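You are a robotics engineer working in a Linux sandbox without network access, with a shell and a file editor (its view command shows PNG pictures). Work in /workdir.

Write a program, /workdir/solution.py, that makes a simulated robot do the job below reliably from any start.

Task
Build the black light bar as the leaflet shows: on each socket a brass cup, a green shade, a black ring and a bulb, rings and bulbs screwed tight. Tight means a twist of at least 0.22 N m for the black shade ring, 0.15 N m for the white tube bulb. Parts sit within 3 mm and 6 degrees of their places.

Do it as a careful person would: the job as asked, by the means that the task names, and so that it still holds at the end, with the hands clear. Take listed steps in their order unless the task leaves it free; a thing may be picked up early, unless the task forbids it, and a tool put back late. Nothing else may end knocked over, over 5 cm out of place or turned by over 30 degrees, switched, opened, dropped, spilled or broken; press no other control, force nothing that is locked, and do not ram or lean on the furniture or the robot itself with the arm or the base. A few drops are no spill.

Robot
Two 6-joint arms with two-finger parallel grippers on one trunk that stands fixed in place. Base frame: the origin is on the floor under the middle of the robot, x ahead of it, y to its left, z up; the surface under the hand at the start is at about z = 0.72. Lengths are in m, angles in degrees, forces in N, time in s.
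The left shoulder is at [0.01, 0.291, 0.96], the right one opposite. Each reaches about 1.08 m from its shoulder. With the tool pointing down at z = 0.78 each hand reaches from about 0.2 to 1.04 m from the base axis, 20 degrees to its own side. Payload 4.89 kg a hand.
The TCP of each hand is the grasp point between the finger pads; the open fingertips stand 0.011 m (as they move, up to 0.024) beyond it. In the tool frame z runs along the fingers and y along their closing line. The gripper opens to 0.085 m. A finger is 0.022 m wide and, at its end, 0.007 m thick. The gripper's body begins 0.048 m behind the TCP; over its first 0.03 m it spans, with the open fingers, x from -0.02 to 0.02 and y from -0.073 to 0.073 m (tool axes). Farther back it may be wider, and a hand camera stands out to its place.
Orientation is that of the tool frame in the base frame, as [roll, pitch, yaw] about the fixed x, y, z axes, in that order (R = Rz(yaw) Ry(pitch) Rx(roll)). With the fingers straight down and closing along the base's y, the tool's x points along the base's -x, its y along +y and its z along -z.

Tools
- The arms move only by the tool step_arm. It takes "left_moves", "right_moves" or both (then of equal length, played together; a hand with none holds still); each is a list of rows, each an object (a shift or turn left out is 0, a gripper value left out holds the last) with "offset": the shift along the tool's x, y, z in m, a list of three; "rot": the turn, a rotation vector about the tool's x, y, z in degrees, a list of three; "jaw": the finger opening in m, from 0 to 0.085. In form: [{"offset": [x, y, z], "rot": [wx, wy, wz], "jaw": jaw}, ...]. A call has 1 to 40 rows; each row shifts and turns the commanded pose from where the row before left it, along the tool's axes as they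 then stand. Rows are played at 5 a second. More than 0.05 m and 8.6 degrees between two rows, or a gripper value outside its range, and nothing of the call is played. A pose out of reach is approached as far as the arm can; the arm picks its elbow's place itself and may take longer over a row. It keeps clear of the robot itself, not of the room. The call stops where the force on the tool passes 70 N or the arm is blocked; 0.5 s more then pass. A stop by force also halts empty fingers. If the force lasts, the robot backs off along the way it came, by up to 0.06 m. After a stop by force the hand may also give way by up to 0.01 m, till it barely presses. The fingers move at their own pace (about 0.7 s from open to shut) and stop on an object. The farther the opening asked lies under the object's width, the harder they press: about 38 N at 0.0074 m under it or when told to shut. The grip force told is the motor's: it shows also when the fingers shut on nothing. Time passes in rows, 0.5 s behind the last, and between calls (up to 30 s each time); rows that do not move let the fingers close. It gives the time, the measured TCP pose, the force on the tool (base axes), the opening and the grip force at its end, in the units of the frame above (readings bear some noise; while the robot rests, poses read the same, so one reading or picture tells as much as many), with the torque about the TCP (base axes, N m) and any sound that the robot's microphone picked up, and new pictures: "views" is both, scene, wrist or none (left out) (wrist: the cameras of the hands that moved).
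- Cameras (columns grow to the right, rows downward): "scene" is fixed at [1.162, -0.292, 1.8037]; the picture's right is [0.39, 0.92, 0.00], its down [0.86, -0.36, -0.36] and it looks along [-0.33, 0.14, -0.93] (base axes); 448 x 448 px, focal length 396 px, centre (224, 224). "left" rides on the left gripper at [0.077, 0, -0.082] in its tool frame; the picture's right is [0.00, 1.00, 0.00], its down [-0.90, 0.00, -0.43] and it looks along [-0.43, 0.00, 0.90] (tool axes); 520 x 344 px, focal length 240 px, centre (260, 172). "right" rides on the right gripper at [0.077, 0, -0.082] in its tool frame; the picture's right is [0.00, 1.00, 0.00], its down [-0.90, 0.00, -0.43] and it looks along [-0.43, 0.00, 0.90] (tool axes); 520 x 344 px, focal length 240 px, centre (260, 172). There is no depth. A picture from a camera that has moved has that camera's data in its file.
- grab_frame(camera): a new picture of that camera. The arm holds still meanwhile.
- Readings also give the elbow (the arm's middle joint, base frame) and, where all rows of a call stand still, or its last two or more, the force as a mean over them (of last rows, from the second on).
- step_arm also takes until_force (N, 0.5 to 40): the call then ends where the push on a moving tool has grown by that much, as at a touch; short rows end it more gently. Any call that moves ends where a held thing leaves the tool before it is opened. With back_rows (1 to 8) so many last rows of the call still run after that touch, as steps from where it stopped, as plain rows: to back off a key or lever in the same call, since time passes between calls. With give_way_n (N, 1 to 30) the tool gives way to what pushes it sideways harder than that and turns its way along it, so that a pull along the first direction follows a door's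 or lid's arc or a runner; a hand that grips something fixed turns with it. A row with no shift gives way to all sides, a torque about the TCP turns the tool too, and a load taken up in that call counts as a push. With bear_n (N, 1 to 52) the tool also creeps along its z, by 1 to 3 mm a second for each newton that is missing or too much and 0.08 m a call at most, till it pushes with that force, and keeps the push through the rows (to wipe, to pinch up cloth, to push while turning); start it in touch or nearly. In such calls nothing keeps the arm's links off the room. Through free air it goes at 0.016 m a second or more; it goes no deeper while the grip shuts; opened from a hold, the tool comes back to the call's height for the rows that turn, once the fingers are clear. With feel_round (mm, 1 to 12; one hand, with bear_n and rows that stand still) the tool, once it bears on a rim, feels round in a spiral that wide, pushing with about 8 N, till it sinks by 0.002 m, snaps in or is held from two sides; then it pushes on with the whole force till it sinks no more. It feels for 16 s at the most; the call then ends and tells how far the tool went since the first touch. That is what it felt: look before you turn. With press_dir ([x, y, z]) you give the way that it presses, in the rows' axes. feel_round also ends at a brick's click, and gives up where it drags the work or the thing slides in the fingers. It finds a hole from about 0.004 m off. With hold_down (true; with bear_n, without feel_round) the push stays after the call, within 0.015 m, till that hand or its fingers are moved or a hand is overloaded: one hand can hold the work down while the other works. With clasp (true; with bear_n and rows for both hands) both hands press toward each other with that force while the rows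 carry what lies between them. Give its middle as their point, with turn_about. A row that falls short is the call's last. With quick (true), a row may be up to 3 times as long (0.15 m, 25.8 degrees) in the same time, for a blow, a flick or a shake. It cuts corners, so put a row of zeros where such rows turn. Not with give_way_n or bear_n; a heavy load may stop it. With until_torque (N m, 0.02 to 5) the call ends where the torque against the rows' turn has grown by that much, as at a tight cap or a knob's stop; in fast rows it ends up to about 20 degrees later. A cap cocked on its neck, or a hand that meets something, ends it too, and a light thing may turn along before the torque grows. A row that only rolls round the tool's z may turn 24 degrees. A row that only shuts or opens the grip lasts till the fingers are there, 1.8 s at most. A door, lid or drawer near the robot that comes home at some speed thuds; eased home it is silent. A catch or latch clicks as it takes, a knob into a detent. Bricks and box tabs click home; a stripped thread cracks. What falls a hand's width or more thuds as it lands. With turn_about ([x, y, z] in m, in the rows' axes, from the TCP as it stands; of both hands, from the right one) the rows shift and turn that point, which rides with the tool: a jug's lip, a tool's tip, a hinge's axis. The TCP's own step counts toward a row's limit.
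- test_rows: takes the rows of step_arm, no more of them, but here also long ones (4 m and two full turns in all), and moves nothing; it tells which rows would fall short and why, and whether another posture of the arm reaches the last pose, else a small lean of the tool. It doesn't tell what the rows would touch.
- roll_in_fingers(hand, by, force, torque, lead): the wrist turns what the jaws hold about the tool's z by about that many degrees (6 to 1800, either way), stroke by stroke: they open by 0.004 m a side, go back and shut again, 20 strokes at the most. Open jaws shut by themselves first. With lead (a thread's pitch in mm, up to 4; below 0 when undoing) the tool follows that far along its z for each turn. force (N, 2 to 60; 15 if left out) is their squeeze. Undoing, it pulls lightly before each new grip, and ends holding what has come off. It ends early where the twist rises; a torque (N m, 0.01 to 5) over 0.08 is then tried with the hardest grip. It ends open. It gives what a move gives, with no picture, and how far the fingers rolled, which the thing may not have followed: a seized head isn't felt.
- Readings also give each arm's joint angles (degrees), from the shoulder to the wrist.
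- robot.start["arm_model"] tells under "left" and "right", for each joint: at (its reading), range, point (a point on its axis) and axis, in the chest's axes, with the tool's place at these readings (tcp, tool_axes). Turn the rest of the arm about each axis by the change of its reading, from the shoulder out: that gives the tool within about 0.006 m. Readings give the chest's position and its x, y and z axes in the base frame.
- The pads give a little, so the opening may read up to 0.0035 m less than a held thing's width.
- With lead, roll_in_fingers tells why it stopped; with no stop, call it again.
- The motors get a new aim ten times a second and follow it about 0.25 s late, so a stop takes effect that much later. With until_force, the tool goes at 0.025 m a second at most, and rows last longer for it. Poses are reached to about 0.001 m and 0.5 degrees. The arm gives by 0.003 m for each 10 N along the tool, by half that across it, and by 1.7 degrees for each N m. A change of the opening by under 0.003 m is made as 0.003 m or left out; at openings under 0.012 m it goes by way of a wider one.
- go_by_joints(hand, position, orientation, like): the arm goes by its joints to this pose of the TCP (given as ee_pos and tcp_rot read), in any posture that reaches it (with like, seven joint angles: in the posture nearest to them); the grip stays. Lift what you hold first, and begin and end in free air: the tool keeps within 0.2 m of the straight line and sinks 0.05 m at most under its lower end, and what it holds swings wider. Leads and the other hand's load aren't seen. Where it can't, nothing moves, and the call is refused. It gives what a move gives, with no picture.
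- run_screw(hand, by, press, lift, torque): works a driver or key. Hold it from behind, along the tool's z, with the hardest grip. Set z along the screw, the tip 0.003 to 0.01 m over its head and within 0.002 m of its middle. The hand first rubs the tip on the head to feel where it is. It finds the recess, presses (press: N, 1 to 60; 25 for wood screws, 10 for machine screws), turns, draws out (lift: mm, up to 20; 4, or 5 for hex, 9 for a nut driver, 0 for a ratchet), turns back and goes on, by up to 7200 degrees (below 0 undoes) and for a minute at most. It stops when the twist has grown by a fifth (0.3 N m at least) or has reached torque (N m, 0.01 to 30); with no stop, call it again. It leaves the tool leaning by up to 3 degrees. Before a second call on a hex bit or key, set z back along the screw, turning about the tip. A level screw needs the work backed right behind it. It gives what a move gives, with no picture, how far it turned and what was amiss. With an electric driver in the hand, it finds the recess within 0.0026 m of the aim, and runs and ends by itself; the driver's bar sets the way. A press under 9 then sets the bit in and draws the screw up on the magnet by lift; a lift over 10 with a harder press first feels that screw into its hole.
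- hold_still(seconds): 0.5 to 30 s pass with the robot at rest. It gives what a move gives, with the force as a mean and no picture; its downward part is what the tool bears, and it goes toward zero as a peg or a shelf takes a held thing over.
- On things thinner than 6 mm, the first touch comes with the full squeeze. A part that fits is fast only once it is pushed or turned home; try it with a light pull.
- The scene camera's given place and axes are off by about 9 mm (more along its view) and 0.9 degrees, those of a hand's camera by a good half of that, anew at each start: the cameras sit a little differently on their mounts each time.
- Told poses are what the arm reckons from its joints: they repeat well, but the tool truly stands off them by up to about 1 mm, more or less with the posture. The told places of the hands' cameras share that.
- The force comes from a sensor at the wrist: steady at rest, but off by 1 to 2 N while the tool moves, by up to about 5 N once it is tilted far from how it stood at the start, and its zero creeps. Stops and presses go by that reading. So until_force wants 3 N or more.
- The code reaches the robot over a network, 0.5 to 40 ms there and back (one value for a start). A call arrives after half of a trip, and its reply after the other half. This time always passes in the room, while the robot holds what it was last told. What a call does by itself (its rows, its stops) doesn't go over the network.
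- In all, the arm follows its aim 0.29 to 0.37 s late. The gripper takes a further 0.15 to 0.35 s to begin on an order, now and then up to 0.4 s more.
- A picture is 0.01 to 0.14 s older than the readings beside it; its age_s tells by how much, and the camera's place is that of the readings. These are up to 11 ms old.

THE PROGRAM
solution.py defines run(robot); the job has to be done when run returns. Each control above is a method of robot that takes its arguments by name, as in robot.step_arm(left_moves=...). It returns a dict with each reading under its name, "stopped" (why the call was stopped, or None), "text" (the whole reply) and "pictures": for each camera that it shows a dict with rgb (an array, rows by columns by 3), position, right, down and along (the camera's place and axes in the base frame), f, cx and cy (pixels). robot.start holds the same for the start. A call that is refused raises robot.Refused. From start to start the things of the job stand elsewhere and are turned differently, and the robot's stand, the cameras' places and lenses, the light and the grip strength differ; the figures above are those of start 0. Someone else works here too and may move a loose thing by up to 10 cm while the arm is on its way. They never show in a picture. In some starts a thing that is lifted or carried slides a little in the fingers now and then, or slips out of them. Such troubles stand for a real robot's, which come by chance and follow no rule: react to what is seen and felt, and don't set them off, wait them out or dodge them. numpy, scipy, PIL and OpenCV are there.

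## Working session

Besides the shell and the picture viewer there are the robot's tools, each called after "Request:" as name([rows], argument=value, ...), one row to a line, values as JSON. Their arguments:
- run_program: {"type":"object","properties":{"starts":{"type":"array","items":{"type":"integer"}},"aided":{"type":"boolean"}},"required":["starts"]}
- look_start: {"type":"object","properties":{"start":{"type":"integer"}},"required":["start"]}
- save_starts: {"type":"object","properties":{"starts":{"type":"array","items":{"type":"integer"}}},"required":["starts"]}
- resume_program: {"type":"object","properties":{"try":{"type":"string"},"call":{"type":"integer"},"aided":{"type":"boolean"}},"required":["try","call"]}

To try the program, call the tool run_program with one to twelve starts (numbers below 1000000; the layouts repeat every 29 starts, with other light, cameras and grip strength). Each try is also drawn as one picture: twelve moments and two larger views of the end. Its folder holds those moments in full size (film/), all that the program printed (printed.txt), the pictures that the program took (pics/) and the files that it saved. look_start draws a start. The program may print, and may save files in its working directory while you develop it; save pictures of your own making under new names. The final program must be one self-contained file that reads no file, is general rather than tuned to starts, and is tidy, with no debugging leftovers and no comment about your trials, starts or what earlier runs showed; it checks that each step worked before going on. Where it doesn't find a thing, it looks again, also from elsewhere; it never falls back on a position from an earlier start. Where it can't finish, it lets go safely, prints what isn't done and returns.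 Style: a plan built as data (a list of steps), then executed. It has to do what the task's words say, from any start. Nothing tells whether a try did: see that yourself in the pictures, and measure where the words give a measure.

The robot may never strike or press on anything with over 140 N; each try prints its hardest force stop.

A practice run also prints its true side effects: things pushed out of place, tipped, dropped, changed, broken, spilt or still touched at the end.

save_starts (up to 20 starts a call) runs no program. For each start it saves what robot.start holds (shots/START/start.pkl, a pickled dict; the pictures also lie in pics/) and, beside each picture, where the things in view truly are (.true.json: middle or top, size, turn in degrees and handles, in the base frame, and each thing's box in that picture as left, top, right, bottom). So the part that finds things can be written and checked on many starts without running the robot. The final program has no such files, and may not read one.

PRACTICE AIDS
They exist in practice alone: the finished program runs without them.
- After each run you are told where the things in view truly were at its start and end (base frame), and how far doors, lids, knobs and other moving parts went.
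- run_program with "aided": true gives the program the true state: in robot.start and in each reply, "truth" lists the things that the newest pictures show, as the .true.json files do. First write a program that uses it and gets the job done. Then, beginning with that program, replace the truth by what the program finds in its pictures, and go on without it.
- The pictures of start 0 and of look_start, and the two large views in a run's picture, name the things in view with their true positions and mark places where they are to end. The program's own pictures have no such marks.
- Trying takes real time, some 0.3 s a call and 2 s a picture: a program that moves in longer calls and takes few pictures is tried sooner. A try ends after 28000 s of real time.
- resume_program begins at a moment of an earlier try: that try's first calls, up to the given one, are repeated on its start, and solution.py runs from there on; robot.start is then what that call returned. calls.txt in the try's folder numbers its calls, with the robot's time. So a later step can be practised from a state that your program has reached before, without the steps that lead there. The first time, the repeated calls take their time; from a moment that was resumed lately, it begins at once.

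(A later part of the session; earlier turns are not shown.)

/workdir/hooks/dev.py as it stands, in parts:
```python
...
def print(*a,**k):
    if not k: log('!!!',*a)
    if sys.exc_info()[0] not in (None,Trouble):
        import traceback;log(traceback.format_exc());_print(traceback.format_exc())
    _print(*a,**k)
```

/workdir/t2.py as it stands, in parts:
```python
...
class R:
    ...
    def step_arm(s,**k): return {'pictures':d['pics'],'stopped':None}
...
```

View /workdir/start0/pics/000_scene.png

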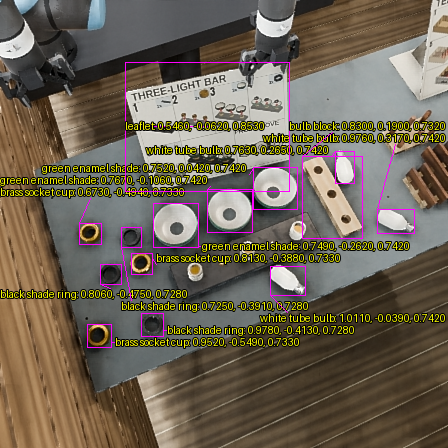

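View /workdir/runs/046_start1051/film.png

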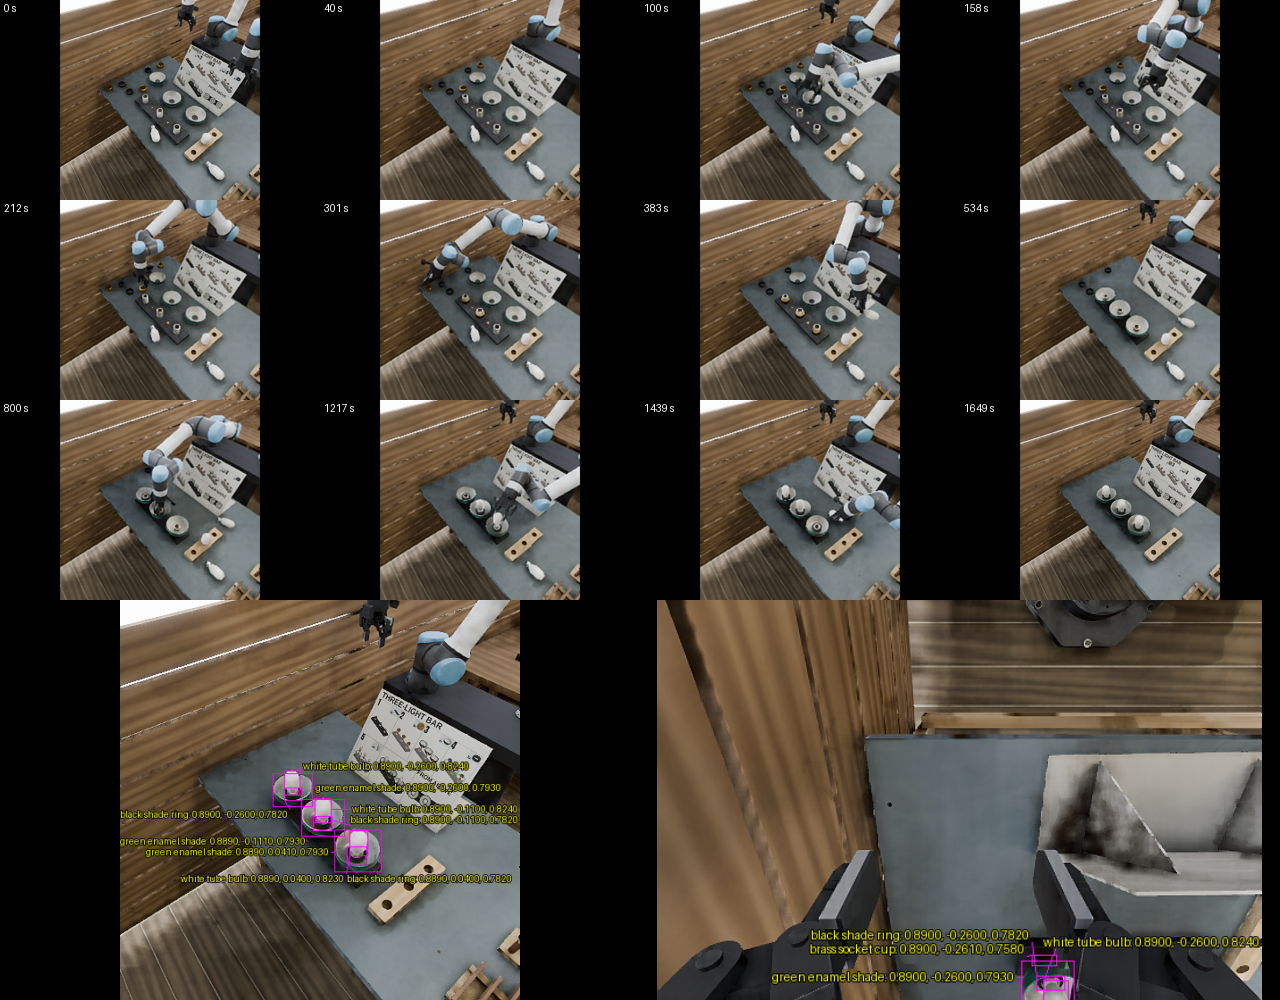

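```bash
cd /workdir; ls runs/046_start1051 runs/046_start1051/film; cat runs/046_start1053/printed.txt; head -30 runs/046_start1053/calls.txt | cut -c1-150
```

```text
runs/046_start1051:
calls.txt
film
film.png
pics
printed.txt
solution.py

runs/046_start1051/film:
00_0s.png
01_40s.png
02_100s.png
03_158s.png
04_212s.png
05_301s.png
06_383s.png
07_534s.png
08_800s.png
09_1217s.png
10_1439s.png
11_1649s.png
Trouble with 'put on the second bulb': the bulb holds fast on its socket.
The light bar is built.
1 2.1 s step_arm
2 6.5 s step_arm
3 9.4 s step_arm
4 11.6 s step_arm
5 14.9 s step_arm
6 15.9 s step_arm
7 19.2 s step_arm
8 20.3 s step_arm
9 23.5 s step_arm
10 24.6 s step_arm
11 28.4 s step_arm
12 29.5 s step_arm
13 34.4 s step_arm
14 37.6 s step_arm
15 38.7 s step_arm
16 41.9 s step_arm
17 43.0 s step_arm
18 46.3 s step_arm
19 47.3 s step_arm
20 51.2 s step_arm
21 52.2 s step_arm
22 57.1 s step_arm
23 95.8 s step_arm
24 97.0 s step_arm
25 98.1 s step_arm
26 101.7 s step_arm
27 102.8 s step_arm
28 106.3 s step_arm
29 107.3 s step_arm
30 110.8 s step_arm
```

```bash
cd /workdir && grep roll_in runs/046_start1059/calls.txt; cp solution.py final_v7.py; cat > x/tight.py <<'E'
import numpy as np
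STILL={"offset":[0,0,0]}
def run(robot):
    s=robot.start
    side=min(("left","right"),key=lambda k:s[k+"_ee_pos"][2])
    pos=np.array(s[side+"_ee_pos"]);ring=pos[2]<0.825
    w=0.0545 if ring else 0.045
    def go(rows,**k): return robot.step_arm(**{side+"_moves":rows},**k)
    def yaw(r):
        c=[t for t in r.get("truth",[]) if ("ring" if ring else "tube bulb") in t["name"]]
        return min(c,key=lambda t:np.linalg.norm(np.array(t["centre"])[:2]-pos[:2]))["yaw"] if c else None
    r=go([STILL]*3,views="wrist");print(side,"ring" if ring else "bulb","open",r[side+"_moment"],yaw(r))
    r=go([{"jaw":w-0.006}]+[STILL]*6,views="wrist");print("shut",r[side+"_opening"],r[side+"_grip_force"],r[side+"_moment"],r[side+"_tcp_rot"][2],yaw(r))
    for i in range(14):
        r=go([{"rot":[0,0,-(0.5 if i<6 else 2)]}]+[STILL]*3,views="wrist")
        print("undo",r[side+"_tcp_rot"][2],r[side+"_moment"][2],yaw(r))
E
cp x/tight.py solution.py
```

```text
169 601.6 s roll_in_fingers
170 613.6 s roll_in_fingers
193 743.2 s roll_in_fingers
194 755.2 s roll_in_fingers
218 889.2 s roll_in_fingers
219 912.6 s roll_in_fingers
220 924.6 s roll_in_fingers
245 1055.7 s roll_in_fingers
246 1081.8 s roll_in_fingers
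247 1095.6 s roll_in_fingers
273 1252.2 s roll_in_fingers
274 1265.0 s roll_in_fingers
301 1433.8 s roll_in_fingers
302 1447.4 s roll_in_fingers
```

Request:
resume_program(try="046_start1059", call=170, aided=true)

```text
start 1059: the program ran to its end; ended at 638 s after 16 calls; force stops 0; side effects: lb ring1 is still touched; picture: runs/047_start1059/film.png
truly, at the start (base frame, m): brass socket cup middle [0.712, -0.383, 0.733], turned 21.0 degrees; green enamel shade middle [0.681, -0.26, 0.742], turned 98.0 degrees; brass socket cup middle [0.817, -0.427, 0.733], turned 173.0 degrees; green enamel shade middle [0.713, -0.105, 0.742], turned 86.0 degrees; brass socket cup middle [0.952, -0.295, 0.733], turned 175.0 degrees; green enamel shade middle [0.719, 0.058, 0.742], turned 92.0 degrees; black shade ring middle [0.764, -0.519, 0.728], turned 43.0 degrees; white tube bulb middle [0.972, 0.221, 0.742], turned -6.0 degrees; black shade ring middle [0.952, -0.422, 0.728], turned 47.0 degrees; white tube bulb middle [0.768, 0.31, 0.742], turned 116.0 degrees; black shade ring middle [0.891, -0.539, 0.728], turned 102.0 degrees; white tube bulb middle [0.573, 0.172, 0.742], turned 31.0 degrees; bulb block middle [0.78, 0.19, 0.732], turned 90.0 degrees; leaflet middle [0.493, -0.119, 0.853], turned 91.0 degrees; walnut cup peg middle [0.666, 0.46, 0.759], turned 90.0 degrees; walnut cup peg middle [0.714, 0.46, 0.759], turned 90.0 degrees
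truly, at the end (base frame, m): green enamel shade middle [0.851, -0.111, 0.793], turned 104.0 degrees; green enamel shade middle [0.849, 0.039, 0.793], turned 101.0 degrees; brass socket cup middle [0.849, -0.11, 0.758], turned 159.0 degrees; green enamel shade middle [0.85, -0.26, 0.793], turned 66.0 degrees; black shade ring middle [0.764, -0.519, 0.728], turned 43.0 degrees; white tube bulb middle [0.972, 0.221, 0.742], turned -6.0 degrees; black shade ring middle [0.849, -0.26, 0.782], turned 76.0 degrees; white tube bulb middle [0.768, 0.31, 0.742], turned 116.0 degrees; black shade ring middle [0.891, -0.539, 0.728], turned 102.0 degrees; white tube bulb middle [0.573, 0.172, 0.742], turned 31.0 degrees; black light bar middle [0.85, -0.11, 0.757], turned 90.0 degrees; leaflet middle [0.493, -0.119, 0.853], turned 91.0 degrees; walnut cup peg middle [0.666, 0.46, 0.759], turned 90.0 degrees; walnut cup peg middle [0.666, 0.515, 0.759], turned 90.0 degrees; walnut cup peg middle [0.666, 0.57, 0.759], turned 90.0 degrees
right ring open [-0.02, -0.02, 0.0] 59.0
shut 0.0532 17.8 [0.05, 0.18, -0.01] 103.6 59.0
undo 103.8 -0.15 59.0
undo 104.1 -0.22 59.0
undo 104.6 -0.39 59.0
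undo 105.1 -0.29 59.0
undo 105.6 -0.34 60.0
undo 106.0 -0.42 60.0
undo 108.0 -0.35 62.0
undo 110.2 -0.29 64.0
undo 112.1 -0.2 66.0
undo 114.5 -0.1 68.0
undo 116.4 -0.14 70.0
undo 118.4 -0.09 72.0
undo 120.5 -0.04 74.0
undo 122.5 -0.03 76.0
```

Request:
resume_program(try="046_start1059", call=274, aided=true)

```text
start 1059: the program ran to its end; ended at 1289 s after 16 calls; force stops 0; side effects: lb bulb1 is still touched; picture: runs/048_start1059/film.png
truly, at the start (base frame, m): brass socket cup middle [0.712, -0.383, 0.733], turned 21.0 degrees; green enamel shade middle [0.681, -0.26, 0.742], turned 98.0 degrees; brass socket cup middle [0.817, -0.427, 0.733], turned 173.0 degrees; green enamel shade middle [0.713, -0.105, 0.742], turned 86.0 degrees; brass socket cup middle [0.952, -0.295, 0.733], turned 175.0 degrees; green enamel shade middle [0.719, 0.058, 0.742], turned 92.0 degrees; black shade ring middle [0.764, -0.519, 0.728], turned 43.0 degrees; white tube bulb middle [0.972, 0.221, 0.742], turned -6.0 degrees; black shade ring middle [0.952, -0.422, 0.728], turned 47.0 degrees; white tube bulb middle [0.768, 0.31, 0.742], turned 116.0 degrees; black shade ring middle [0.891, -0.539, 0.728], turned 102.0 degrees; white tube bulb middle [0.573, 0.172, 0.742], turned 31.0 degrees; bulb block middle [0.78, 0.19, 0.732], turned 90.0 degrees; leaflet middle [0.493, -0.119, 0.853], turned 91.0 degrees; walnut cup peg middle [0.666, 0.46, 0.759], turned 90.0 degrees; walnut cup peg middle [0.714, 0.46, 0.759], turned 90.0 degrees
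truly, at the end (base frame, m): brass socket cup middle [0.848, -0.26, 0.758], turned 31.0 degrees; green enamel shade middle [0.85, -0.11, 0.793], turned 104.0 degrees; brass socket cup middle [0.847, 0.04, 0.758], turned -136.0 degrees; green enamel shade middle [0.848, 0.04, 0.793], turned 101.0 degrees; brass socket cup middle [0.848, -0.11, 0.758], turned 160.0 degrees; green enamel shade middle [0.849, -0.26, 0.793], turned 64.0 degrees; black shade ring middle [0.848, -0.11, 0.782], turned 126.0 degrees; white tube bulb middle [0.972, 0.221, 0.742], turned -6.0 degrees; black shade ring middle [0.849, -0.26, 0.782], turned 59.0 degrees; white tube bulb middle [0.848, -0.11, 0.824], turned 129.0 degrees; black shade ring middle [0.848, 0.04, 0.782], turned -160.0 degrees; white tube bulb middle [0.848, 0.04, 0.824], turned 152.0 degrees; black light bar middle [0.848, -0.11, 0.757], turned 90.0 degrees; bulb block middle [0.78, 0.19, 0.732], turned 90.0 degrees; leaflet middle [0.493, -0.119, 0.853], turned 91.0 degrees; walnut cup peg middle [0.666, 0.46, 0.759], turned 90.0 degrees
right bulb open [-0.23, -0.19, -0.02] 111.0
shut 0.0448 17.5 [-0.17, -0.14, -0.02] 112.3 111.0
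undo 112.3 -0.27 111.0
undo 112.9 -0.27 112.0
undo 113.5 -0.29 112.0
undo 113.5 -0.24 112.0
undo 114.1 -0.26 113.0
undo 114.6 -0.28 113.0
undo 116.9 -0.25 115.0
undo 118.7 -0.27 117.0
undo 120.9 -0.26 119.0
undo 122.8 -0.25 121.0
undo 125.0 -0.2 123.0
undo 126.7 -0.2 125.0
undo 128.9 -0.17 127.0
undo 130.9 -0.14 129.0
```

```bash
cd /workdir && cp final_v7.py solution.py && md5sum solution.py
```

```text
9a9552f800830011d67e749f25d02228  solution.py
```

Request:
run_program(starts=[1063,1064,1065,1066,1067,1068,1069,1070,1071,1072,1073,1076])

```text
start 1063: the program ran to its end; ended at 1670 s after 351 calls; force stops 0; side effects: none; picture: runs/049_start1063/film.png
truly, at the start (base frame, m): brass socket cup middle [0.682, 0.441, 0.733], turned -144.0 degrees; green enamel shade middle [0.655, 0.272, 0.742], turned -95.0 degrees; brass socket cup middle [0.563, 0.419, 0.733], turned 75.0 degrees; green enamel shade middle [0.661, 0.105, 0.742], turned -89.0 degrees; brass socket cup middle [0.385, 0.194, 0.733], turned 35.0 degrees; green enamel shade middle [0.646, -0.069, 0.742], turned -89.0 degrees; black shade ring middle [0.51, 0.518, 0.728], turned 63.0 degrees; white tube bulb middle [0.785, -0.242, 0.742], turned -111.0 degrees; black shade ring middle [0.385, 0.323, 0.728], turned 41.0 degrees; white tube bulb middle [0.605, -0.317, 0.742], turned 26.0 degrees; black shade ring middle [0.843, 0.505, 0.728], turned -53.0 degrees; white tube bulb middle [0.44, -0.29, 0.742], turned -148.0 degrees; bulb block middle [0.57, -0.19, 0.732], turned -90.0 degrees; walnut cup peg middle [0.684, -0.46, 0.759], turned -90.0 degrees; leaflet middle [0.847, 0.142, 0.853], turned -91.0 degrees; walnut cup peg middle [0.636, -0.46, 0.759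], turned -90.0 degrees
truly, at the end (base frame, m): brass socket cup middle [0.499, -0.039, 0.758], turned 138.0 degrees; green enamel shade middle [0.499, -0.039, 0.793], turned -131.0 degrees; green enamel shade middle [0.498, 0.111, 0.793], turned -73.0 degrees; green enamel shade middle [0.499, 0.261, 0.793], turned -66.0 degrees; black shade ring middle [0.499, -0.038, 0.782], turned -86.0 degrees; white tube bulb middle [0.499, 0.262, 0.824], turned -29.0 degrees; black shade ring middle [0.499, 0.112, 0.782], turned 16.0 degrees; white tube bulb middle [0.499, 0.112, 0.824], turned -40.0 degrees; black shade ring middle [0.499, 0.262, 0.782], turned 26.0 degrees; white tube bulb middle [0.499, -0.038, 0.824], turned 4.0 degrees; short notched divider middle [0.485, -0.435, 0.748], turned -90.0 degrees; short notched divider middle [0.485, -0.475, 0.748], turned -90.0 degrees; long plain divider middle [0.485, -0.515, 0.748], turned -90.0 degrees; long notched divider middle [0.485, -0.555, 0.748], turned -90.0 degrees; divider rack middle [0.485, -0.515, 0.73], turned -90.0 degrees; long plain divider middle [0.485, -0.595, 0.748], turned -90.0 degrees
Trouble with 'put on the first shade': the fingers found 0 mm where the shade should be.
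The light bar is built.

start 1064: the program ran to its end; ended at 1583 s after 336 calls; force stops 0; side effects: none; picture: runs/049_start1064/film.png
truly, at the start (base frame, m): brass socket cup middle [0.708, -0.373, 0.733], turned -63.0 degrees; green enamel shade middle [0.765, -0.252, 0.742], turned 90.0 degrees; brass socket cup middle [0.85, -0.396, 0.733], turned -5.0 degrees; green enamel shade middle [0.757, -0.11, 0.742], turned 90.0 degrees; brass socket cup middle [1.008, -0.381, 0.733], turned 92.0 degrees; green enamel shade middle [0.738, 0.057, 0.742], turned 75.0 degrees; black shade ring middle [0.672, -0.486, 0.728], turned -156.0 degrees; white tube bulb middle [1.001, 0.175, 0.742], turned -130.0 degrees; black shade ring middle [0.819, -0.477, 0.728], turned -110.0 degrees; white tube bulb middle [0.793, 0.281, 0.742], turned -82.0 degrees; black shade ring middle [0.977, -0.503, 0.728], turned -4.0 degrees; white tube bulb middle [0.945, 0.271, 0.742], turned -63.0 degrees; leaflet middle [0.54, -0.163, 0.853], turned 93.0 degrees; bulb block middle [0.83, 0.19, 0.732], turned 90.0 degrees; walnut cup peg middle [0.716, 0.46, 0.759], turned 90.0 degrees; walnut cup peg middle [0.764, 0.46, 0.759], turned 90.0 degrees
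truly, at the end (base frame, m): green enamel shade middle [0.899, -0.11, 0.793], turned 77.0 degrees; brass socket cup middle [0.896, -0.26, 0.758], turned 4.0 degrees; green enamel shade middle [0.9, 0.04, 0.793], turned 153.0 degrees; green enamel shade middle [0.896, -0.259, 0.793], turned 44.0 degrees; black shade ring middle [0.896, -0.26, 0.782], turned 64.0 degrees; white tube bulb middle [0.896, -0.26, 0.824], turned 136.0 degrees; black shade ring middle [0.898, -0.11, 0.782], turned -32.0 degrees; white tube bulb middle [0.898, -0.11, 0.823], turned 106.0 degrees; black shade ring middle [0.9, 0.04, 0.782], turned 61.0 degrees; white tube bulb middle [0.9, 0.04, 0.824], turned 130.0 degrees; leaflet middle [0.54, -0.163, 0.853], turned 93.0 degrees
Trouble with 'put on the first cup': the fingers found 40 mm where the cup should be.
The light bar is built.

start 1065: the program ran to its end; ended at 1661 s after 355 calls; force stops 0; side effects: none; picture: runs/049_start1065/film.png
truly, at the start (base frame, m): brass socket cup middle [0.644, -0.379, 0.733], turned -35.0 degrees; green enamel shade middle [0.659, -0.257, 0.742], turned 94.0 degrees; brass socket cup middle [0.465, -0.443, 0.733], turned -30.0 degrees; green enamel shade middle [0.627, -0.081, 0.742], turned 91.0 degrees; brass socket cup middle [0.86, -0.39, 0.733], turned 63.0 degrees; green enamel shade middle [0.645, 0.074, 0.742], turned 177.0 degrees; black shade ring middle [0.768, -0.381, 0.728], turned -66.0 degrees; white tube bulb middle [0.897, 0.181, 0.742], turned -167.0 degrees; black shade ring middle [0.602, -0.51, 0.728], turned 5.0 degrees; white tube bulb middle [0.698, 0.253, 0.742], turned -119.0 degrees; black shade ring middle [0.888, -0.49, 0.728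], turned -82.0 degrees; white tube bulb middle [0.909, 0.046, 0.742], turned -90.0 degrees; leaflet middle [0.43, -0.106, 0.853], turned 88.0 degrees; bulb block middle [0.73, 0.19, 0.732], turned 90.0 degrees; black light bar middle [0.8, -0.11, 0.757], turned 90.0 degrees; walnut cup peg middle [0.616, 0.46, 0.759], turned 90.0 degrees
truly, at the end (base frame, m): brass socket cup middle [0.793, -0.11, 0.758], turned 12.0 degrees; green enamel shade middle [0.791, -0.261, 0.793], turned 102.0 degrees; brass socket cup middle [0.793, 0.04, 0.758], turned 18.0 degrees; green enamel shade middle [0.793, -0.109, 0.793], turned 85.0 degrees; green enamel shade middle [0.794, 0.039, 0.793], turned 167.0 degrees; black shade ring middle [0.791, -0.26, 0.782], turned -125.0 degrees; white tube bulb middle [0.791, -0.26, 0.824], turned 110.0 degrees; black shade ring middle [0.793, -0.11, 0.782], turned 72.0 degrees; white tube bulb middle [0.793, -0.11, 0.824], turned 97.0 degrees; black shade ring middle [0.794, 0.04, 0.782], turned 19.0 degrees; white tube bulb middle [0.794, 0.04, 0.824], turned 157.0 degrees; walnut cup peg middle [0.616, 0.46, 0.759], turned 90.0 degrees; walnut cup peg middle [0.616, 0.515, 0.759], turned 90.0 degrees; walnut cup peg middle [0.616, 0.57, 0.759], turned 90.0 degrees; walnut cup peg middle [0.664, 0.46, 0.759], turned 90.0 degrees; walnut cup peg middle [0.664, 0.515, 0.759], turned 90.0 degrees
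Trouble with 'put on the third bulb': the bulb holds fast on its socket.
The light bar is built.

start 1066: the program ran to its end; ended at 2881 s after 702 calls; force stops 0; side effects: none; picture: runs/049_start1066/film.png
truly, at the start (base frame, m): brass socket cup middle [0.633, -0.495, 0.733], turned -80.0 degrees; green enamel shade middle [0.745, -0.364, 0.742], turned 103.0 degrees; brass socket cup middle [1.007, -0.388, 0.733], turned -93.0 degrees; green enamel shade middle [0.708, -0.202, 0.742], turned 91.0 degrees; brass socket cup middle [0.979, -0.494, 0.733], turned -27.0 degrees; green enamel shade middle [0.707, -0.023, 0.742], turned -90.0 degrees; black shade ring middle [0.751, -0.537, 0.728], turned 0.0 degrees; white tube bulb middle [0.877, 0.215, 0.742], turned 120.0 degrees; black shade ring middle [0.864, -0.486, 0.728], turned -4.0 degrees; white tube bulb middle [0.687, 0.188, 0.742], turned -113.0 degrees; black shade ring middle [1.005, -0.656, 0.728], turned -117.0 degrees; white tube bulb middle [0.999, -0.197, 0.742], turned 28.0 degrees; leaflet middle [0.524, -0.215, 0.853], turned 91.0 degrees; bulb block middle [0.83, 0.09, 0.732], turned 90.0 degrees
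truly, at the end (base frame, m): brass socket cup middle [0.899, -0.36, 0.758], turned -80.0 degrees; green enamel shade middle [0.898, -0.21, 0.793], turned 115.0 degrees; green enamel shade middle [0.898, -0.36, 0.793], turned 69.0 degrees; green enamel shade middle [0.898, -0.059, 0.793], turned -120.0 degrees; black shade ring middle [0.898, -0.21, 0.782], turned 23.0 degrees; white tube bulb middle [0.877, 0.215, 0.742], turned 120.0 degrees; black shade ring middle [0.899, -0.36, 0.782], turned -19.0 degrees; white tube bulb middle [0.898, -0.21, 0.824], turned 135.0 degrees; black shade ring middle [0.898, -0.06, 0.782], turned -75.0 degrees; white tube bulb middle [0.898, -0.06, 0.841], turned 64.0 degrees; leaflet middle [0.519, -0.221, 0.853], turned 100.0 degrees; leaflet middle [0.541, 0.73, 0.853], turned 90.0 degrees
Trouble with 'put on the second shade': a shade is not where it was thought to be.
Trouble with 'put on the second bulb': the bulb is not on its socket.
Trouble with 'put on the second bulb': a bulb is nowhere to be seen.
Trouble with 'put on the second bulb': no free way for the right arm.
Trouble with 'put on the second bulb': a bulb is not where it was thought to be.
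Trouble with 'put on the second bulb': index 0 is out of bounds for axis 0 with size 0.
Trouble with 'put on the second bulb': a bulb is nowhere to be seen.
Trouble with 'put on the second bulb': a bulb is nowhere to be seen.
Not done: put on the second bulb; screw the second bulb tight; put on the third bulb; screw the third bulb tight; move the hands clear.

start 1067: the program ran to its end; ended at 1546 s after 325 calls; force stops 0; side effects: none; picture: runs/049_start1067/film.png
truly, at the start (base frame, m): brass socket cup middle [0.663, -0.411, 0.733], turned 74.0 degrees; green enamel shade middle [0.657, -0.265, 0.742], turned 90.0 degrees; brass socket cup middle [0.594, -0.528, 0.733], turned -104.0 degrees; green enamel shade middle [0.652, -0.106, 0.742], turned 90.0 degrees; brass socket cup middle [0.8, -0.417, 0.733], turned -148.0 degrees; green enamel shade middle [0.657, 0.045, 0.742], turned 90.0 degrees; black shade ring middle [0.896, -0.397, 0.728], turned 122.0 degrees; white tube bulb middle [0.889, 0.27, 0.742], turned 180.0 degrees; black shade ring middle [0.912, -0.187, 0.728], turned -117.0 degrees; white tube bulb middle [0.796, 0.311, 0.742], turned 51.0 degrees; black shade ring middle [0.888, -0.558, 0.728], turned -6.0 degrees; white tube bulb middle [0.59, 0.195, 0.775], turned 78.0 degrees; leaflet middle [0.43, -0.207, 0.853], turned 91.0 degrees; bulb block middle [0.673, 0.178, 0.732], turned 78.0 degrees; black light bar middle [0.8, -0.11, 0.757], turned 90.0 degrees
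truly, at the end (base frame, m): green enamel shade middle [0.797, 0.039, 0.793], turned 117.0 degrees; brass socket cup middle [0.797, 0.039, 0.758], turned 9.0 degrees; green enamel shade middle [0.797, -0.26, 0.793], turned 77.0 degrees; brass socket cup middle [0.798, -0.11, 0.758], turned -121.0 degrees; green enamel shade middle [0.798, -0.109, 0.793], turned 75.0 degrees; black shade ring middle [0.798, 0.04, 0.782], turned 158.0 degrees; white tube bulb middle [0.798, -0.26, 0.824], turned 122.0 degrees; black shade ring middle [0.798, -0.26, 0.782], turned 92.0 degrees; white tube bulb middle [0.798, -0.11, 0.824], turned 121.0 degrees; black shade ring middle [0.798, -0.11, 0.782], turned 72.0 degrees; white tube bulb middle [0.798, 0.04, 0.824], turned 72.0 degrees; leaflet middle [0.43, -0.207, 0.853], turned 91.0 degrees; walnut cup peg middle [0.616, 0.46, 0.759], turned 90.0 degrees; walnut cup peg middle [0.616, 0.515, 0.759], turned 90.0 degrees; walnut cup peg middle [0.616, 0.57, 0.759], turned 90.0 degrees; walnut cup peg middle [0.664, 0.46, 0.759], turned 90.0 degrees
The light bar is built.

start 1068: the program ran to its end; ended at 1474 s after 308 calls; force stops 0; side effects: none; picture: runs/049_start1068/film.png
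truly, at the start (base frame, m): brass socket cup middle [0.83, -0.371, 0.733], turned 171.0 degrees; green enamel shade middle [0.646, -0.279, 0.742], turned -15.0 degrees; brass socket cup middle [0.712, -0.546, 0.733], turned 142.0 degrees; green enamel shade middle [0.658, -0.105, 0.742], turned 95.0 degrees; brass socket cup middle [0.913, -0.182, 0.733], turned -11.0 degrees; green enamel shade middle [0.654, 0.045, 0.742], turned 90.0 degrees; black shade ring middle [0.627, -0.422, 0.728], turned -89.0 degrees; white tube bulb middle [0.876, 0.23, 0.742], turned 168.0 degrees; black shade ring middle [0.908, -0.521, 0.728], turned -176.0 degrees; white tube bulb middle [0.777, 0.324, 0.742], turned 87.0 degrees; black shade ring middle [0.915, -0.44, 0.728], turned -12.0 degrees; white tube bulb middle [0.507, 0.183, 0.742], turned 149.0 degrees; bulb block middle [0.73, 0.19, 0.732], turned 90.0 degrees; leaflet middle [0.435, -0.222, 0.853], turned 89.0 degrees; walnut cup peg middle [0.664, 0.46, 0.759], turned 90.0 degrees; walnut cup peg middle [0.616, 0.46, 0.759], turned 90.0 degrees
truly, at the end (base frame, m): green enamel shade middle [0.797, -0.111, 0.793], turned -7.0 degrees; brass socket cup middle [0.796, -0.261, 0.758], turned -131.0 degrees; green enamel shade middle [0.797, 0.04, 0.793], turned 108.0 degrees; brass socket cup middle [0.798, 0.039, 0.758], turned 10.0 degrees; green enamel shade middle [0.797, -0.26, 0.793], turned 60.0 degrees; black shade ring middle [0.797, -0.261, 0.782], turned -90.0 degrees; white tube bulb middle [0.797, -0.261, 0.824], turned 117.0 degrees; black shade ring middle [0.799, 0.039, 0.782], turned -68.0 degrees; white tube bulb middle [0.798, -0.111, 0.824], turned 108.0 degrees; black shade ring middle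 [0.798, -0.111, 0.782], turned 56.0 degrees; white tube bulb middle [0.799, 0.039, 0.824], turned 140.0 degrees; leaflet middle [0.435, -0.222, 0.853], turned 89.0 degrees; walnut cup peg middle [0.616, 0.46, 0.759], turned 90.0 degrees; walnut cup peg middle [0.616, 0.515, 0.759], turned 90.0 degrees; walnut cup peg middle [0.616, 0.57, 0.759], turned 90.0 degrees; walnut cup peg middle [0.664, 0.46, 0.759], turned 90.0 degrees
The light bar is built.

start 1069: the program ran to its end; ended at 1605 s after 338 calls; force stops 0; side effects: none; picture: runs/049_start1069/film.png
truly, at the start (base frame, m): brass socket cup middle [0.644, -0.479, 0.733], turned 55.0 degrees; green enamel shade middle [0.68, -0.318, 0.742], turned 84.0 degrees; brass socket cup middle [0.727, -0.436, 0.733], turned -177.0 degrees; green enamel shade middle [0.692, -0.159, 0.742], turned 77.0 degrees; brass socket cup middle [0.954, -0.31, 0.733], turned -154.0 degrees; green enamel shade middle [0.692, 0.015, 0.742], turned 179.0 degrees; black shade ring middle [0.841, -0.563, 0.728], turned 81.0 degrees; white tube bulb middle [0.946, 0.189, 0.742], turned -2.0 degrees; black shade ring middle [0.949, -0.408, 0.728], turned 6.0 degrees; white tube bulb middle [0.96, -0.009, 0.742], turned -105.0 degrees; black shade ring middle [0.838, -0.427, 0.728], turned -150.0 degrees; white tube bulb middle [0.819, 0.268, 0.742], turned 97.0 degrees; leaflet middle [0.482, -0.206, 0.853], turned 88.0 degrees; bulb block middle [0.78, 0.14, 0.732], turned 90.0 degrees
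truly, at the end (base frame, m): brass socket cup middle [0.845, -0.311, 0.758], turned 73.0 degrees; green enamel shade middle [0.846, -0.159, 0.793], turned 93.0 degrees; green enamel shade middle [0.845, -0.011, 0.793], turned 107.0 degrees; green enamel shade middle [0.846, -0.31, 0.793], turned 155.0 degrees; black shade ring middle [0.845, -0.01, 0.782], turned 159.0 degrees; white tube bulb middle [0.846, -0.31, 0.824], turned 122.0 degrees; black shade ring middle [0.845, -0.16, 0.782], turned -71.0 degrees; white tube bulb middle [0.845, -0.16, 0.824], turned -152.0 degrees; black shade ring middle [0.846, -0.31, 0.782], turned 138.0 degrees; white tube bulb middle [0.845, -0.01, 0.824], turned 141.0 degrees; leaflet middle [0.482, -0.206, 0.853], turned 88.0 degrees
The light bar is built.

start 1070: the program ran to its end; ended at 1505 s after 326 calls; force stops 0; side effects: none; picture: runs/049_start1070/film.png
truly, at the start (base frame, m): brass socket cup middle [0.628, -0.656, 0.733], turned 119.0 degrees; green enamel shade middle [0.69, -0.37, 0.742], turned 178.0 degrees; brass socket cup middle [0.885, -0.489, 0.733], turned -10.0 degrees; green enamel shade middle [0.697, -0.219, 0.742], turned 82.0 degrees; brass socket cup middle [0.791, -0.519, 0.733], turned 105.0 degrees; green enamel shade middle [0.708, -0.047, 0.742], turned 79.0 degrees; black shade ring middle [0.588, -0.515, 0.728], turned -172.0 degrees; white tube bulb middle [0.781, 0.194, 0.742], turned -89.0 degrees; black shade ring middle [0.825, -0.617, 0.728], turned 1.0 degrees; white tube bulb middle [0.551, 0.089, 0.742], turned 28.0 degrees; black shade ring middle [0.965, -0.62, 0.728], turned -70.0 degrees; white tube bulb middle [0.939, 0.193, 0.742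], turned 155.0 degrees; leaflet middle [0.494, -0.204, 0.853], turned 89.0 degrees; bulb block middle [0.78, 0.09, 0.732], turned 90.0 degrees
truly, at the end (base frame, m): brass socket cup middle [0.847, -0.21, 0.758], turned -146.0 degrees; green enamel shade middle [0.847, -0.209, 0.793], turned -165.0 degrees; brass socket cup middle [0.847, -0.359, 0.758], turned 1.0 degrees; green enamel shade middle [0.847, -0.36, 0.793], turned 70.0 degrees; green enamel shade middle [0.846, -0.06, 0.793], turned 73.0 degrees; black shade ring middle [0.847, -0.359, 0.782], turned -160.0 degrees; white tube bulb middle [0.847, -0.359, 0.824], turned 130.0 degrees; black shade ring middle [0.847, -0.209, 0.782], turned 61.0 degrees; white tube bulb middle [0.847, -0.209, 0.824], turned 141.0 degrees; black shade ring middle [0.847, -0.059, 0.782], turned -11.0 degrees; white tube bulb middle [0.847, -0.059, 0.824], turned 147.0 degrees; leaflet middle [0.494, -0.204, 0.853], turned 89.0 degrees; walnut cup peg middle [0.666, 0.36, 0.759], turned 90.0 degrees
The light bar is built.

start 1071: the program ran to its end; ended at 1647 s after 351 calls; force stops 0; side effects: none; picture: runs/049_start1071/film.png
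truly, at the start (base frame, m): brass socket cup middle [0.666, 0.442, 0.733], turned 143.0 degrees; green enamel shade middle [0.666, 0.264, 0.742], turned -179.0 degrees; brass socket cup middle [0.384, 0.346, 0.733], turned 177.0 degrees; green enamel shade middle [0.673, 0.109, 0.742], turned -83.0 degrees; brass socket cup middle [0.38, 0.195, 0.733], turned -148.0 degrees; green enamel shade middle [0.685, -0.058, 0.742], turned -92.0 degrees; black shade ring middle [0.598, 0.53, 0.728], turned -7.0 degrees; white tube bulb middle [0.629, -0.264, 0.742], turned 120.0 degrees; black shade ring middle [0.454, 0.515, 0.728], turned 168.0 degrees; white tube bulb middle [0.542, -0.309, 0.742], turned -11.0 degrees; black shade ring middle [0.438, 0.436, 0.728], turned 87.0 degrees; white tube bulb middle [0.411, -0.163, 0.742], turned 122.0 degrees; bulb block middle [0.585, -0.172, 0.732], turned -91.0 degrees; black light bar middle [0.5, 0.11, 0.757], turned -90.0 degrees; short notched divider middle [0.485, -0.435, 0.748], turned -90.0 degrees; leaflet middle [0.872, 0.099, 0.853], turned -87.0 degrees
truly, at the end (base frame, m): brass socket cup middle [0.499, -0.04, 0.758], turned 62.0 degrees; green enamel shade middle [0.498, -0.039, 0.793], turned 153.0 degrees; brass socket cup middle [0.499, 0.26, 0.758], turned 179.0 degrees; green enamel shade middle [0.499, 0.11, 0.793], turned -87.0 degrees; brass socket cup middle [0.498, 0.111, 0.758], turned -143.0 degrees; green enamel shade middle [0.498, 0.26, 0.793], turned -78.0 degrees; black shade ring middle [0.499, -0.04, 0.782], turned -131.0 degrees; white tube bulb middle [0.499, 0.26, 0.824], turned -129.0 degrees; white tube bulb middle [0.499, 0.11, 0.824], turned -30.0 degrees; black shade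 ring middle [0.499, 0.11, 0.782], turned 36.0 degrees; white tube bulb middle [0.499, -0.04, 0.824], turned -16.0 degrees; short notched divider middle [0.485, -0.435, 0.748], turned -90.0 degrees; short notched divider middle [0.485, -0.475, 0.748], turned -90.0 degrees; long plain divider middle [0.485, -0.515, 0.748], turned -90.0 degrees; long notched divider middle [0.485, -0.555, 0.748], turned -90.0 degrees; divider rack middle [0.485, -0.515, 0.73], turned -90.0 degrees
The light bar is built.

start 1072: the program ran to its end; ended at 1593 s after 358 calls; force stops 0; side effects: none; picture: runs/049_start1072/film.png
truly, at the start (base frame, m): brass socket cup middle [0.809, -0.622, 0.733], turned 171.0 degrees; green enamel shade middle [0.707, -0.365, 0.742], turned 90.0 degrees; brass socket cup middle [0.639, -0.482, 0.733], turned -77.0 degrees; green enamel shade middle [0.719, -0.209, 0.742], turned 90.0 degrees; brass socket cup middle [0.975, -0.429, 0.733], turned 94.0 degrees; green enamel shade middle [0.707, -0.055, 0.742], turned 90.0 degrees; black shade ring middle [0.549, -0.565, 0.728], turned -29.0 degrees; white tube bulb middle [0.951, -0.17, 0.742], turned 151.0 degrees; black shade ring middle [0.726, -0.597, 0.728], turned -173.0 degrees; white tube bulb middle [0.756, 0.205, 0.742], turned 76.0 degrees; black shade ring middle [0.853, -0.508, 0.728], turned 167.0 degrees; white tube bulb middle [0.603, 0.097, 0.742], turned -25.0 degrees; leaflet middle [0.529, -0.19, 0.853], turned 90.0 degrees; bulb block middle [0.78, 0.09, 0.732], turned 90.0 degrees; black light bar middle [0.85, -0.21, 0.757], turned 90.0 degrees; walnut cup peg middle [0.666, 0.36, 0.759], turned 90.0 degrees
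truly, at the end (base frame, m): brass socket cup middle [0.846, -0.36, 0.758], turned -121.0 degrees; green enamel shade middle [0.846, -0.36, 0.793], turned 92.0 degrees; brass socket cup middle [0.848, -0.21, 0.758], turned -116.0 degrees; green enamel shade middle [0.849, -0.061, 0.793], turned 100.0 degrees; green enamel shade middle [0.849, -0.209, 0.793], turned 96.0 degrees; black shade ring middle [0.849, -0.06, 0.782], turned 6.0 degrees; white tube bulb middle [0.847, -0.36, 0.824], turned 162.0 degrees; black shade ring middle [0.847, -0.36, 0.782], turned -123.0 degrees; white tube bulb middle [0.848, -0.21, 0.824], turned 116.0 degrees; black shade ring middle [0.848, -0.21, 0.782], turned -176.0 degrees; white tube bulb middle [0.849, -0.06, 0.823], turned 175.0 degrees; leaflet middle [0.529, -0.19, 0.853], turned 90.0 degrees; walnut cup peg middle [0.666, 0.415, 0.759], turned 90.0 degrees; walnut cup peg middle [0.666, 0.36, 0.759], turned 90.0 degrees
Trouble with 'put on the first cup': the fingers found 40 mm where the cup should be.
The light bar is built.

start 1073: the program ran to its end; ended at 1746 s after 372 calls; force stops 0; side effects: none; picture: runs/049_start1073/film.png
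truly, at the start (base frame, m): brass socket cup middle [0.673, -0.494, 0.733], turned 115.0 degrees; green enamel shade middle [0.749, -0.262, 0.742], turned 91.0 degrees; brass socket cup middle [0.813, -0.388, 0.733], turned 60.0 degrees; green enamel shade middle [0.767, -0.106, 0.742], turned 93.0 degrees; brass socket cup middle [0.952, -0.549, 0.733], turned -45.0 degrees; green enamel shade middle [0.752, 0.042, 0.742], turned 89.0 degrees; black shade ring middle [0.806, -0.475, 0.728], turned -180.0 degrees; white tube bulb middle [0.763, 0.265, 0.742], turned 69.0 degrees; black shade ring middle [0.725, -0.391, 0.728], turned -107.0 degrees; white tube bulb middle [1.011, -0.039, 0.742], turned -67.0 degrees; black shade ring middle [0.978, -0.413, 0.728], turned -145.0 degrees; white tube bulb middle [0.976, 0.317, 0.742], turned -59.0 degrees; leaflet middle [0.546, -0.062, 0.853], turned 82.0 degrees; bulb block middle [0.83, 0.19, 0.732], turned 90.0 degrees
truly, at the end (base frame, m): brass socket cup middle [0.897, -0.111, 0.758], turned -154.0 degrees; green enamel shade middle [0.895, -0.26, 0.793], turned 90.0 degrees; brass socket cup middle [0.894, -0.261, 0.758], turned 71.0 degrees; green enamel shade middle [0.897, -0.111, 0.793], turned 63.0 degrees; brass socket cup middle [0.898, 0.04, 0.758], turned 28.0 degrees; green enamel shade middle [0.898, 0.04, 0.793], turned 122.0 degrees; black shade ring middle [0.899, 0.04, 0.782], turned -92.0 degrees; white tube bulb middle [0.895, -0.26, 0.823], turned -176.0 degrees; black shade ring middle [0.895, -0.26, 0.782], turned -157.0 degrees; white tube bulb middle [0.897, -0.11, 0.824], turned 159.0 degrees; black shade ring middle [0.897, -0.11, 0.782], turned -143.0 degrees; white tube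 bulb middle [0.899, 0.04, 0.824], turned 107.0 degrees
Trouble with 'put on the second shade': the shade slipped out of the right hand.
The light bar is built.

start 1076: the program ran to its end; ended at 1573 s after 332 calls; force stops 0; side effects: none; picture: runs/049_start1076/film.png
truly, at the start (base frame, m): brass socket cup middle [0.698, -0.383, 0.733], turned 91.0 degrees; green enamel shade middle [0.71, -0.267, 0.742], turned -6.0 degrees; brass socket cup middle [0.89, -0.4, 0.733], turned 99.0 degrees; green enamel shade middle [0.663, -0.109, 0.742], turned 94.0 degrees; brass socket cup middle [0.568, -0.415, 0.733], turned -105.0 degrees; green enamel shade middle [0.699, 0.038, 0.742], turned 90.0 degrees; black shade ring middle [0.918, -0.505, 0.728], turned -72.0 degrees; white tube bulb middle [0.923, 0.294, 0.742], turned 81.0 degrees; black shade ring middle [0.7, -0.497, 0.728], turned -4.0 degrees; white tube bulb middle [0.807, 0.164, 0.775], turned 95.0 degrees; black shade ring middle [0.787, -0.438, 0.728], turned 156.0 degrees; white tube bulb middle [0.759, 0.333, 0.742], turned 152.0 degrees; leaflet middle [0.468, -0.152, 0.853], turned 90.0 degrees; bulb block middle [0.807, 0.164, 0.732], turned 95.0 degrees; black light bar middle [0.85, -0.11, 0.757], turned 90.0 degrees
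truly, at the end (base frame, m): brass socket cup middle [0.848, -0.259, 0.758], turned 134.0 degrees; green enamel shade middle [0.848, -0.11, 0.793], turned 7.0 degrees; green enamel shade middle [0.847, -0.259, 0.793], turned 81.0 degrees; green enamel shade middle [0.849, 0.04, 0.793], turned 89.0 degrees; black shade ring middle [0.848, 0.04, 0.782], turned 27.0 degrees; white tube bulb middle [0.848, -0.26, 0.824], turned 122.0 degrees; black shade ring middle [0.848, -0.11, 0.782], turned 71.0 degrees; white tube bulb middle [0.848, -0.11, 0.824], turned 85.0 degrees; black shade ring middle [0.848, -0.26, 0.782], turned -164.0 degrees; white tube bulb middle [0.848, 0.04, 0.824], turned 142.0 degrees; leaflet middle [0.468, -0.152, 0.853], turned 90.0 degrees; walnut cup peg middle [0.666, 0.46, 0.759], turned 90.0 degrees; walnut cup peg middle [0.666, 0.515, 0.759], turned 90.0 degrees
The light bar is built.
```

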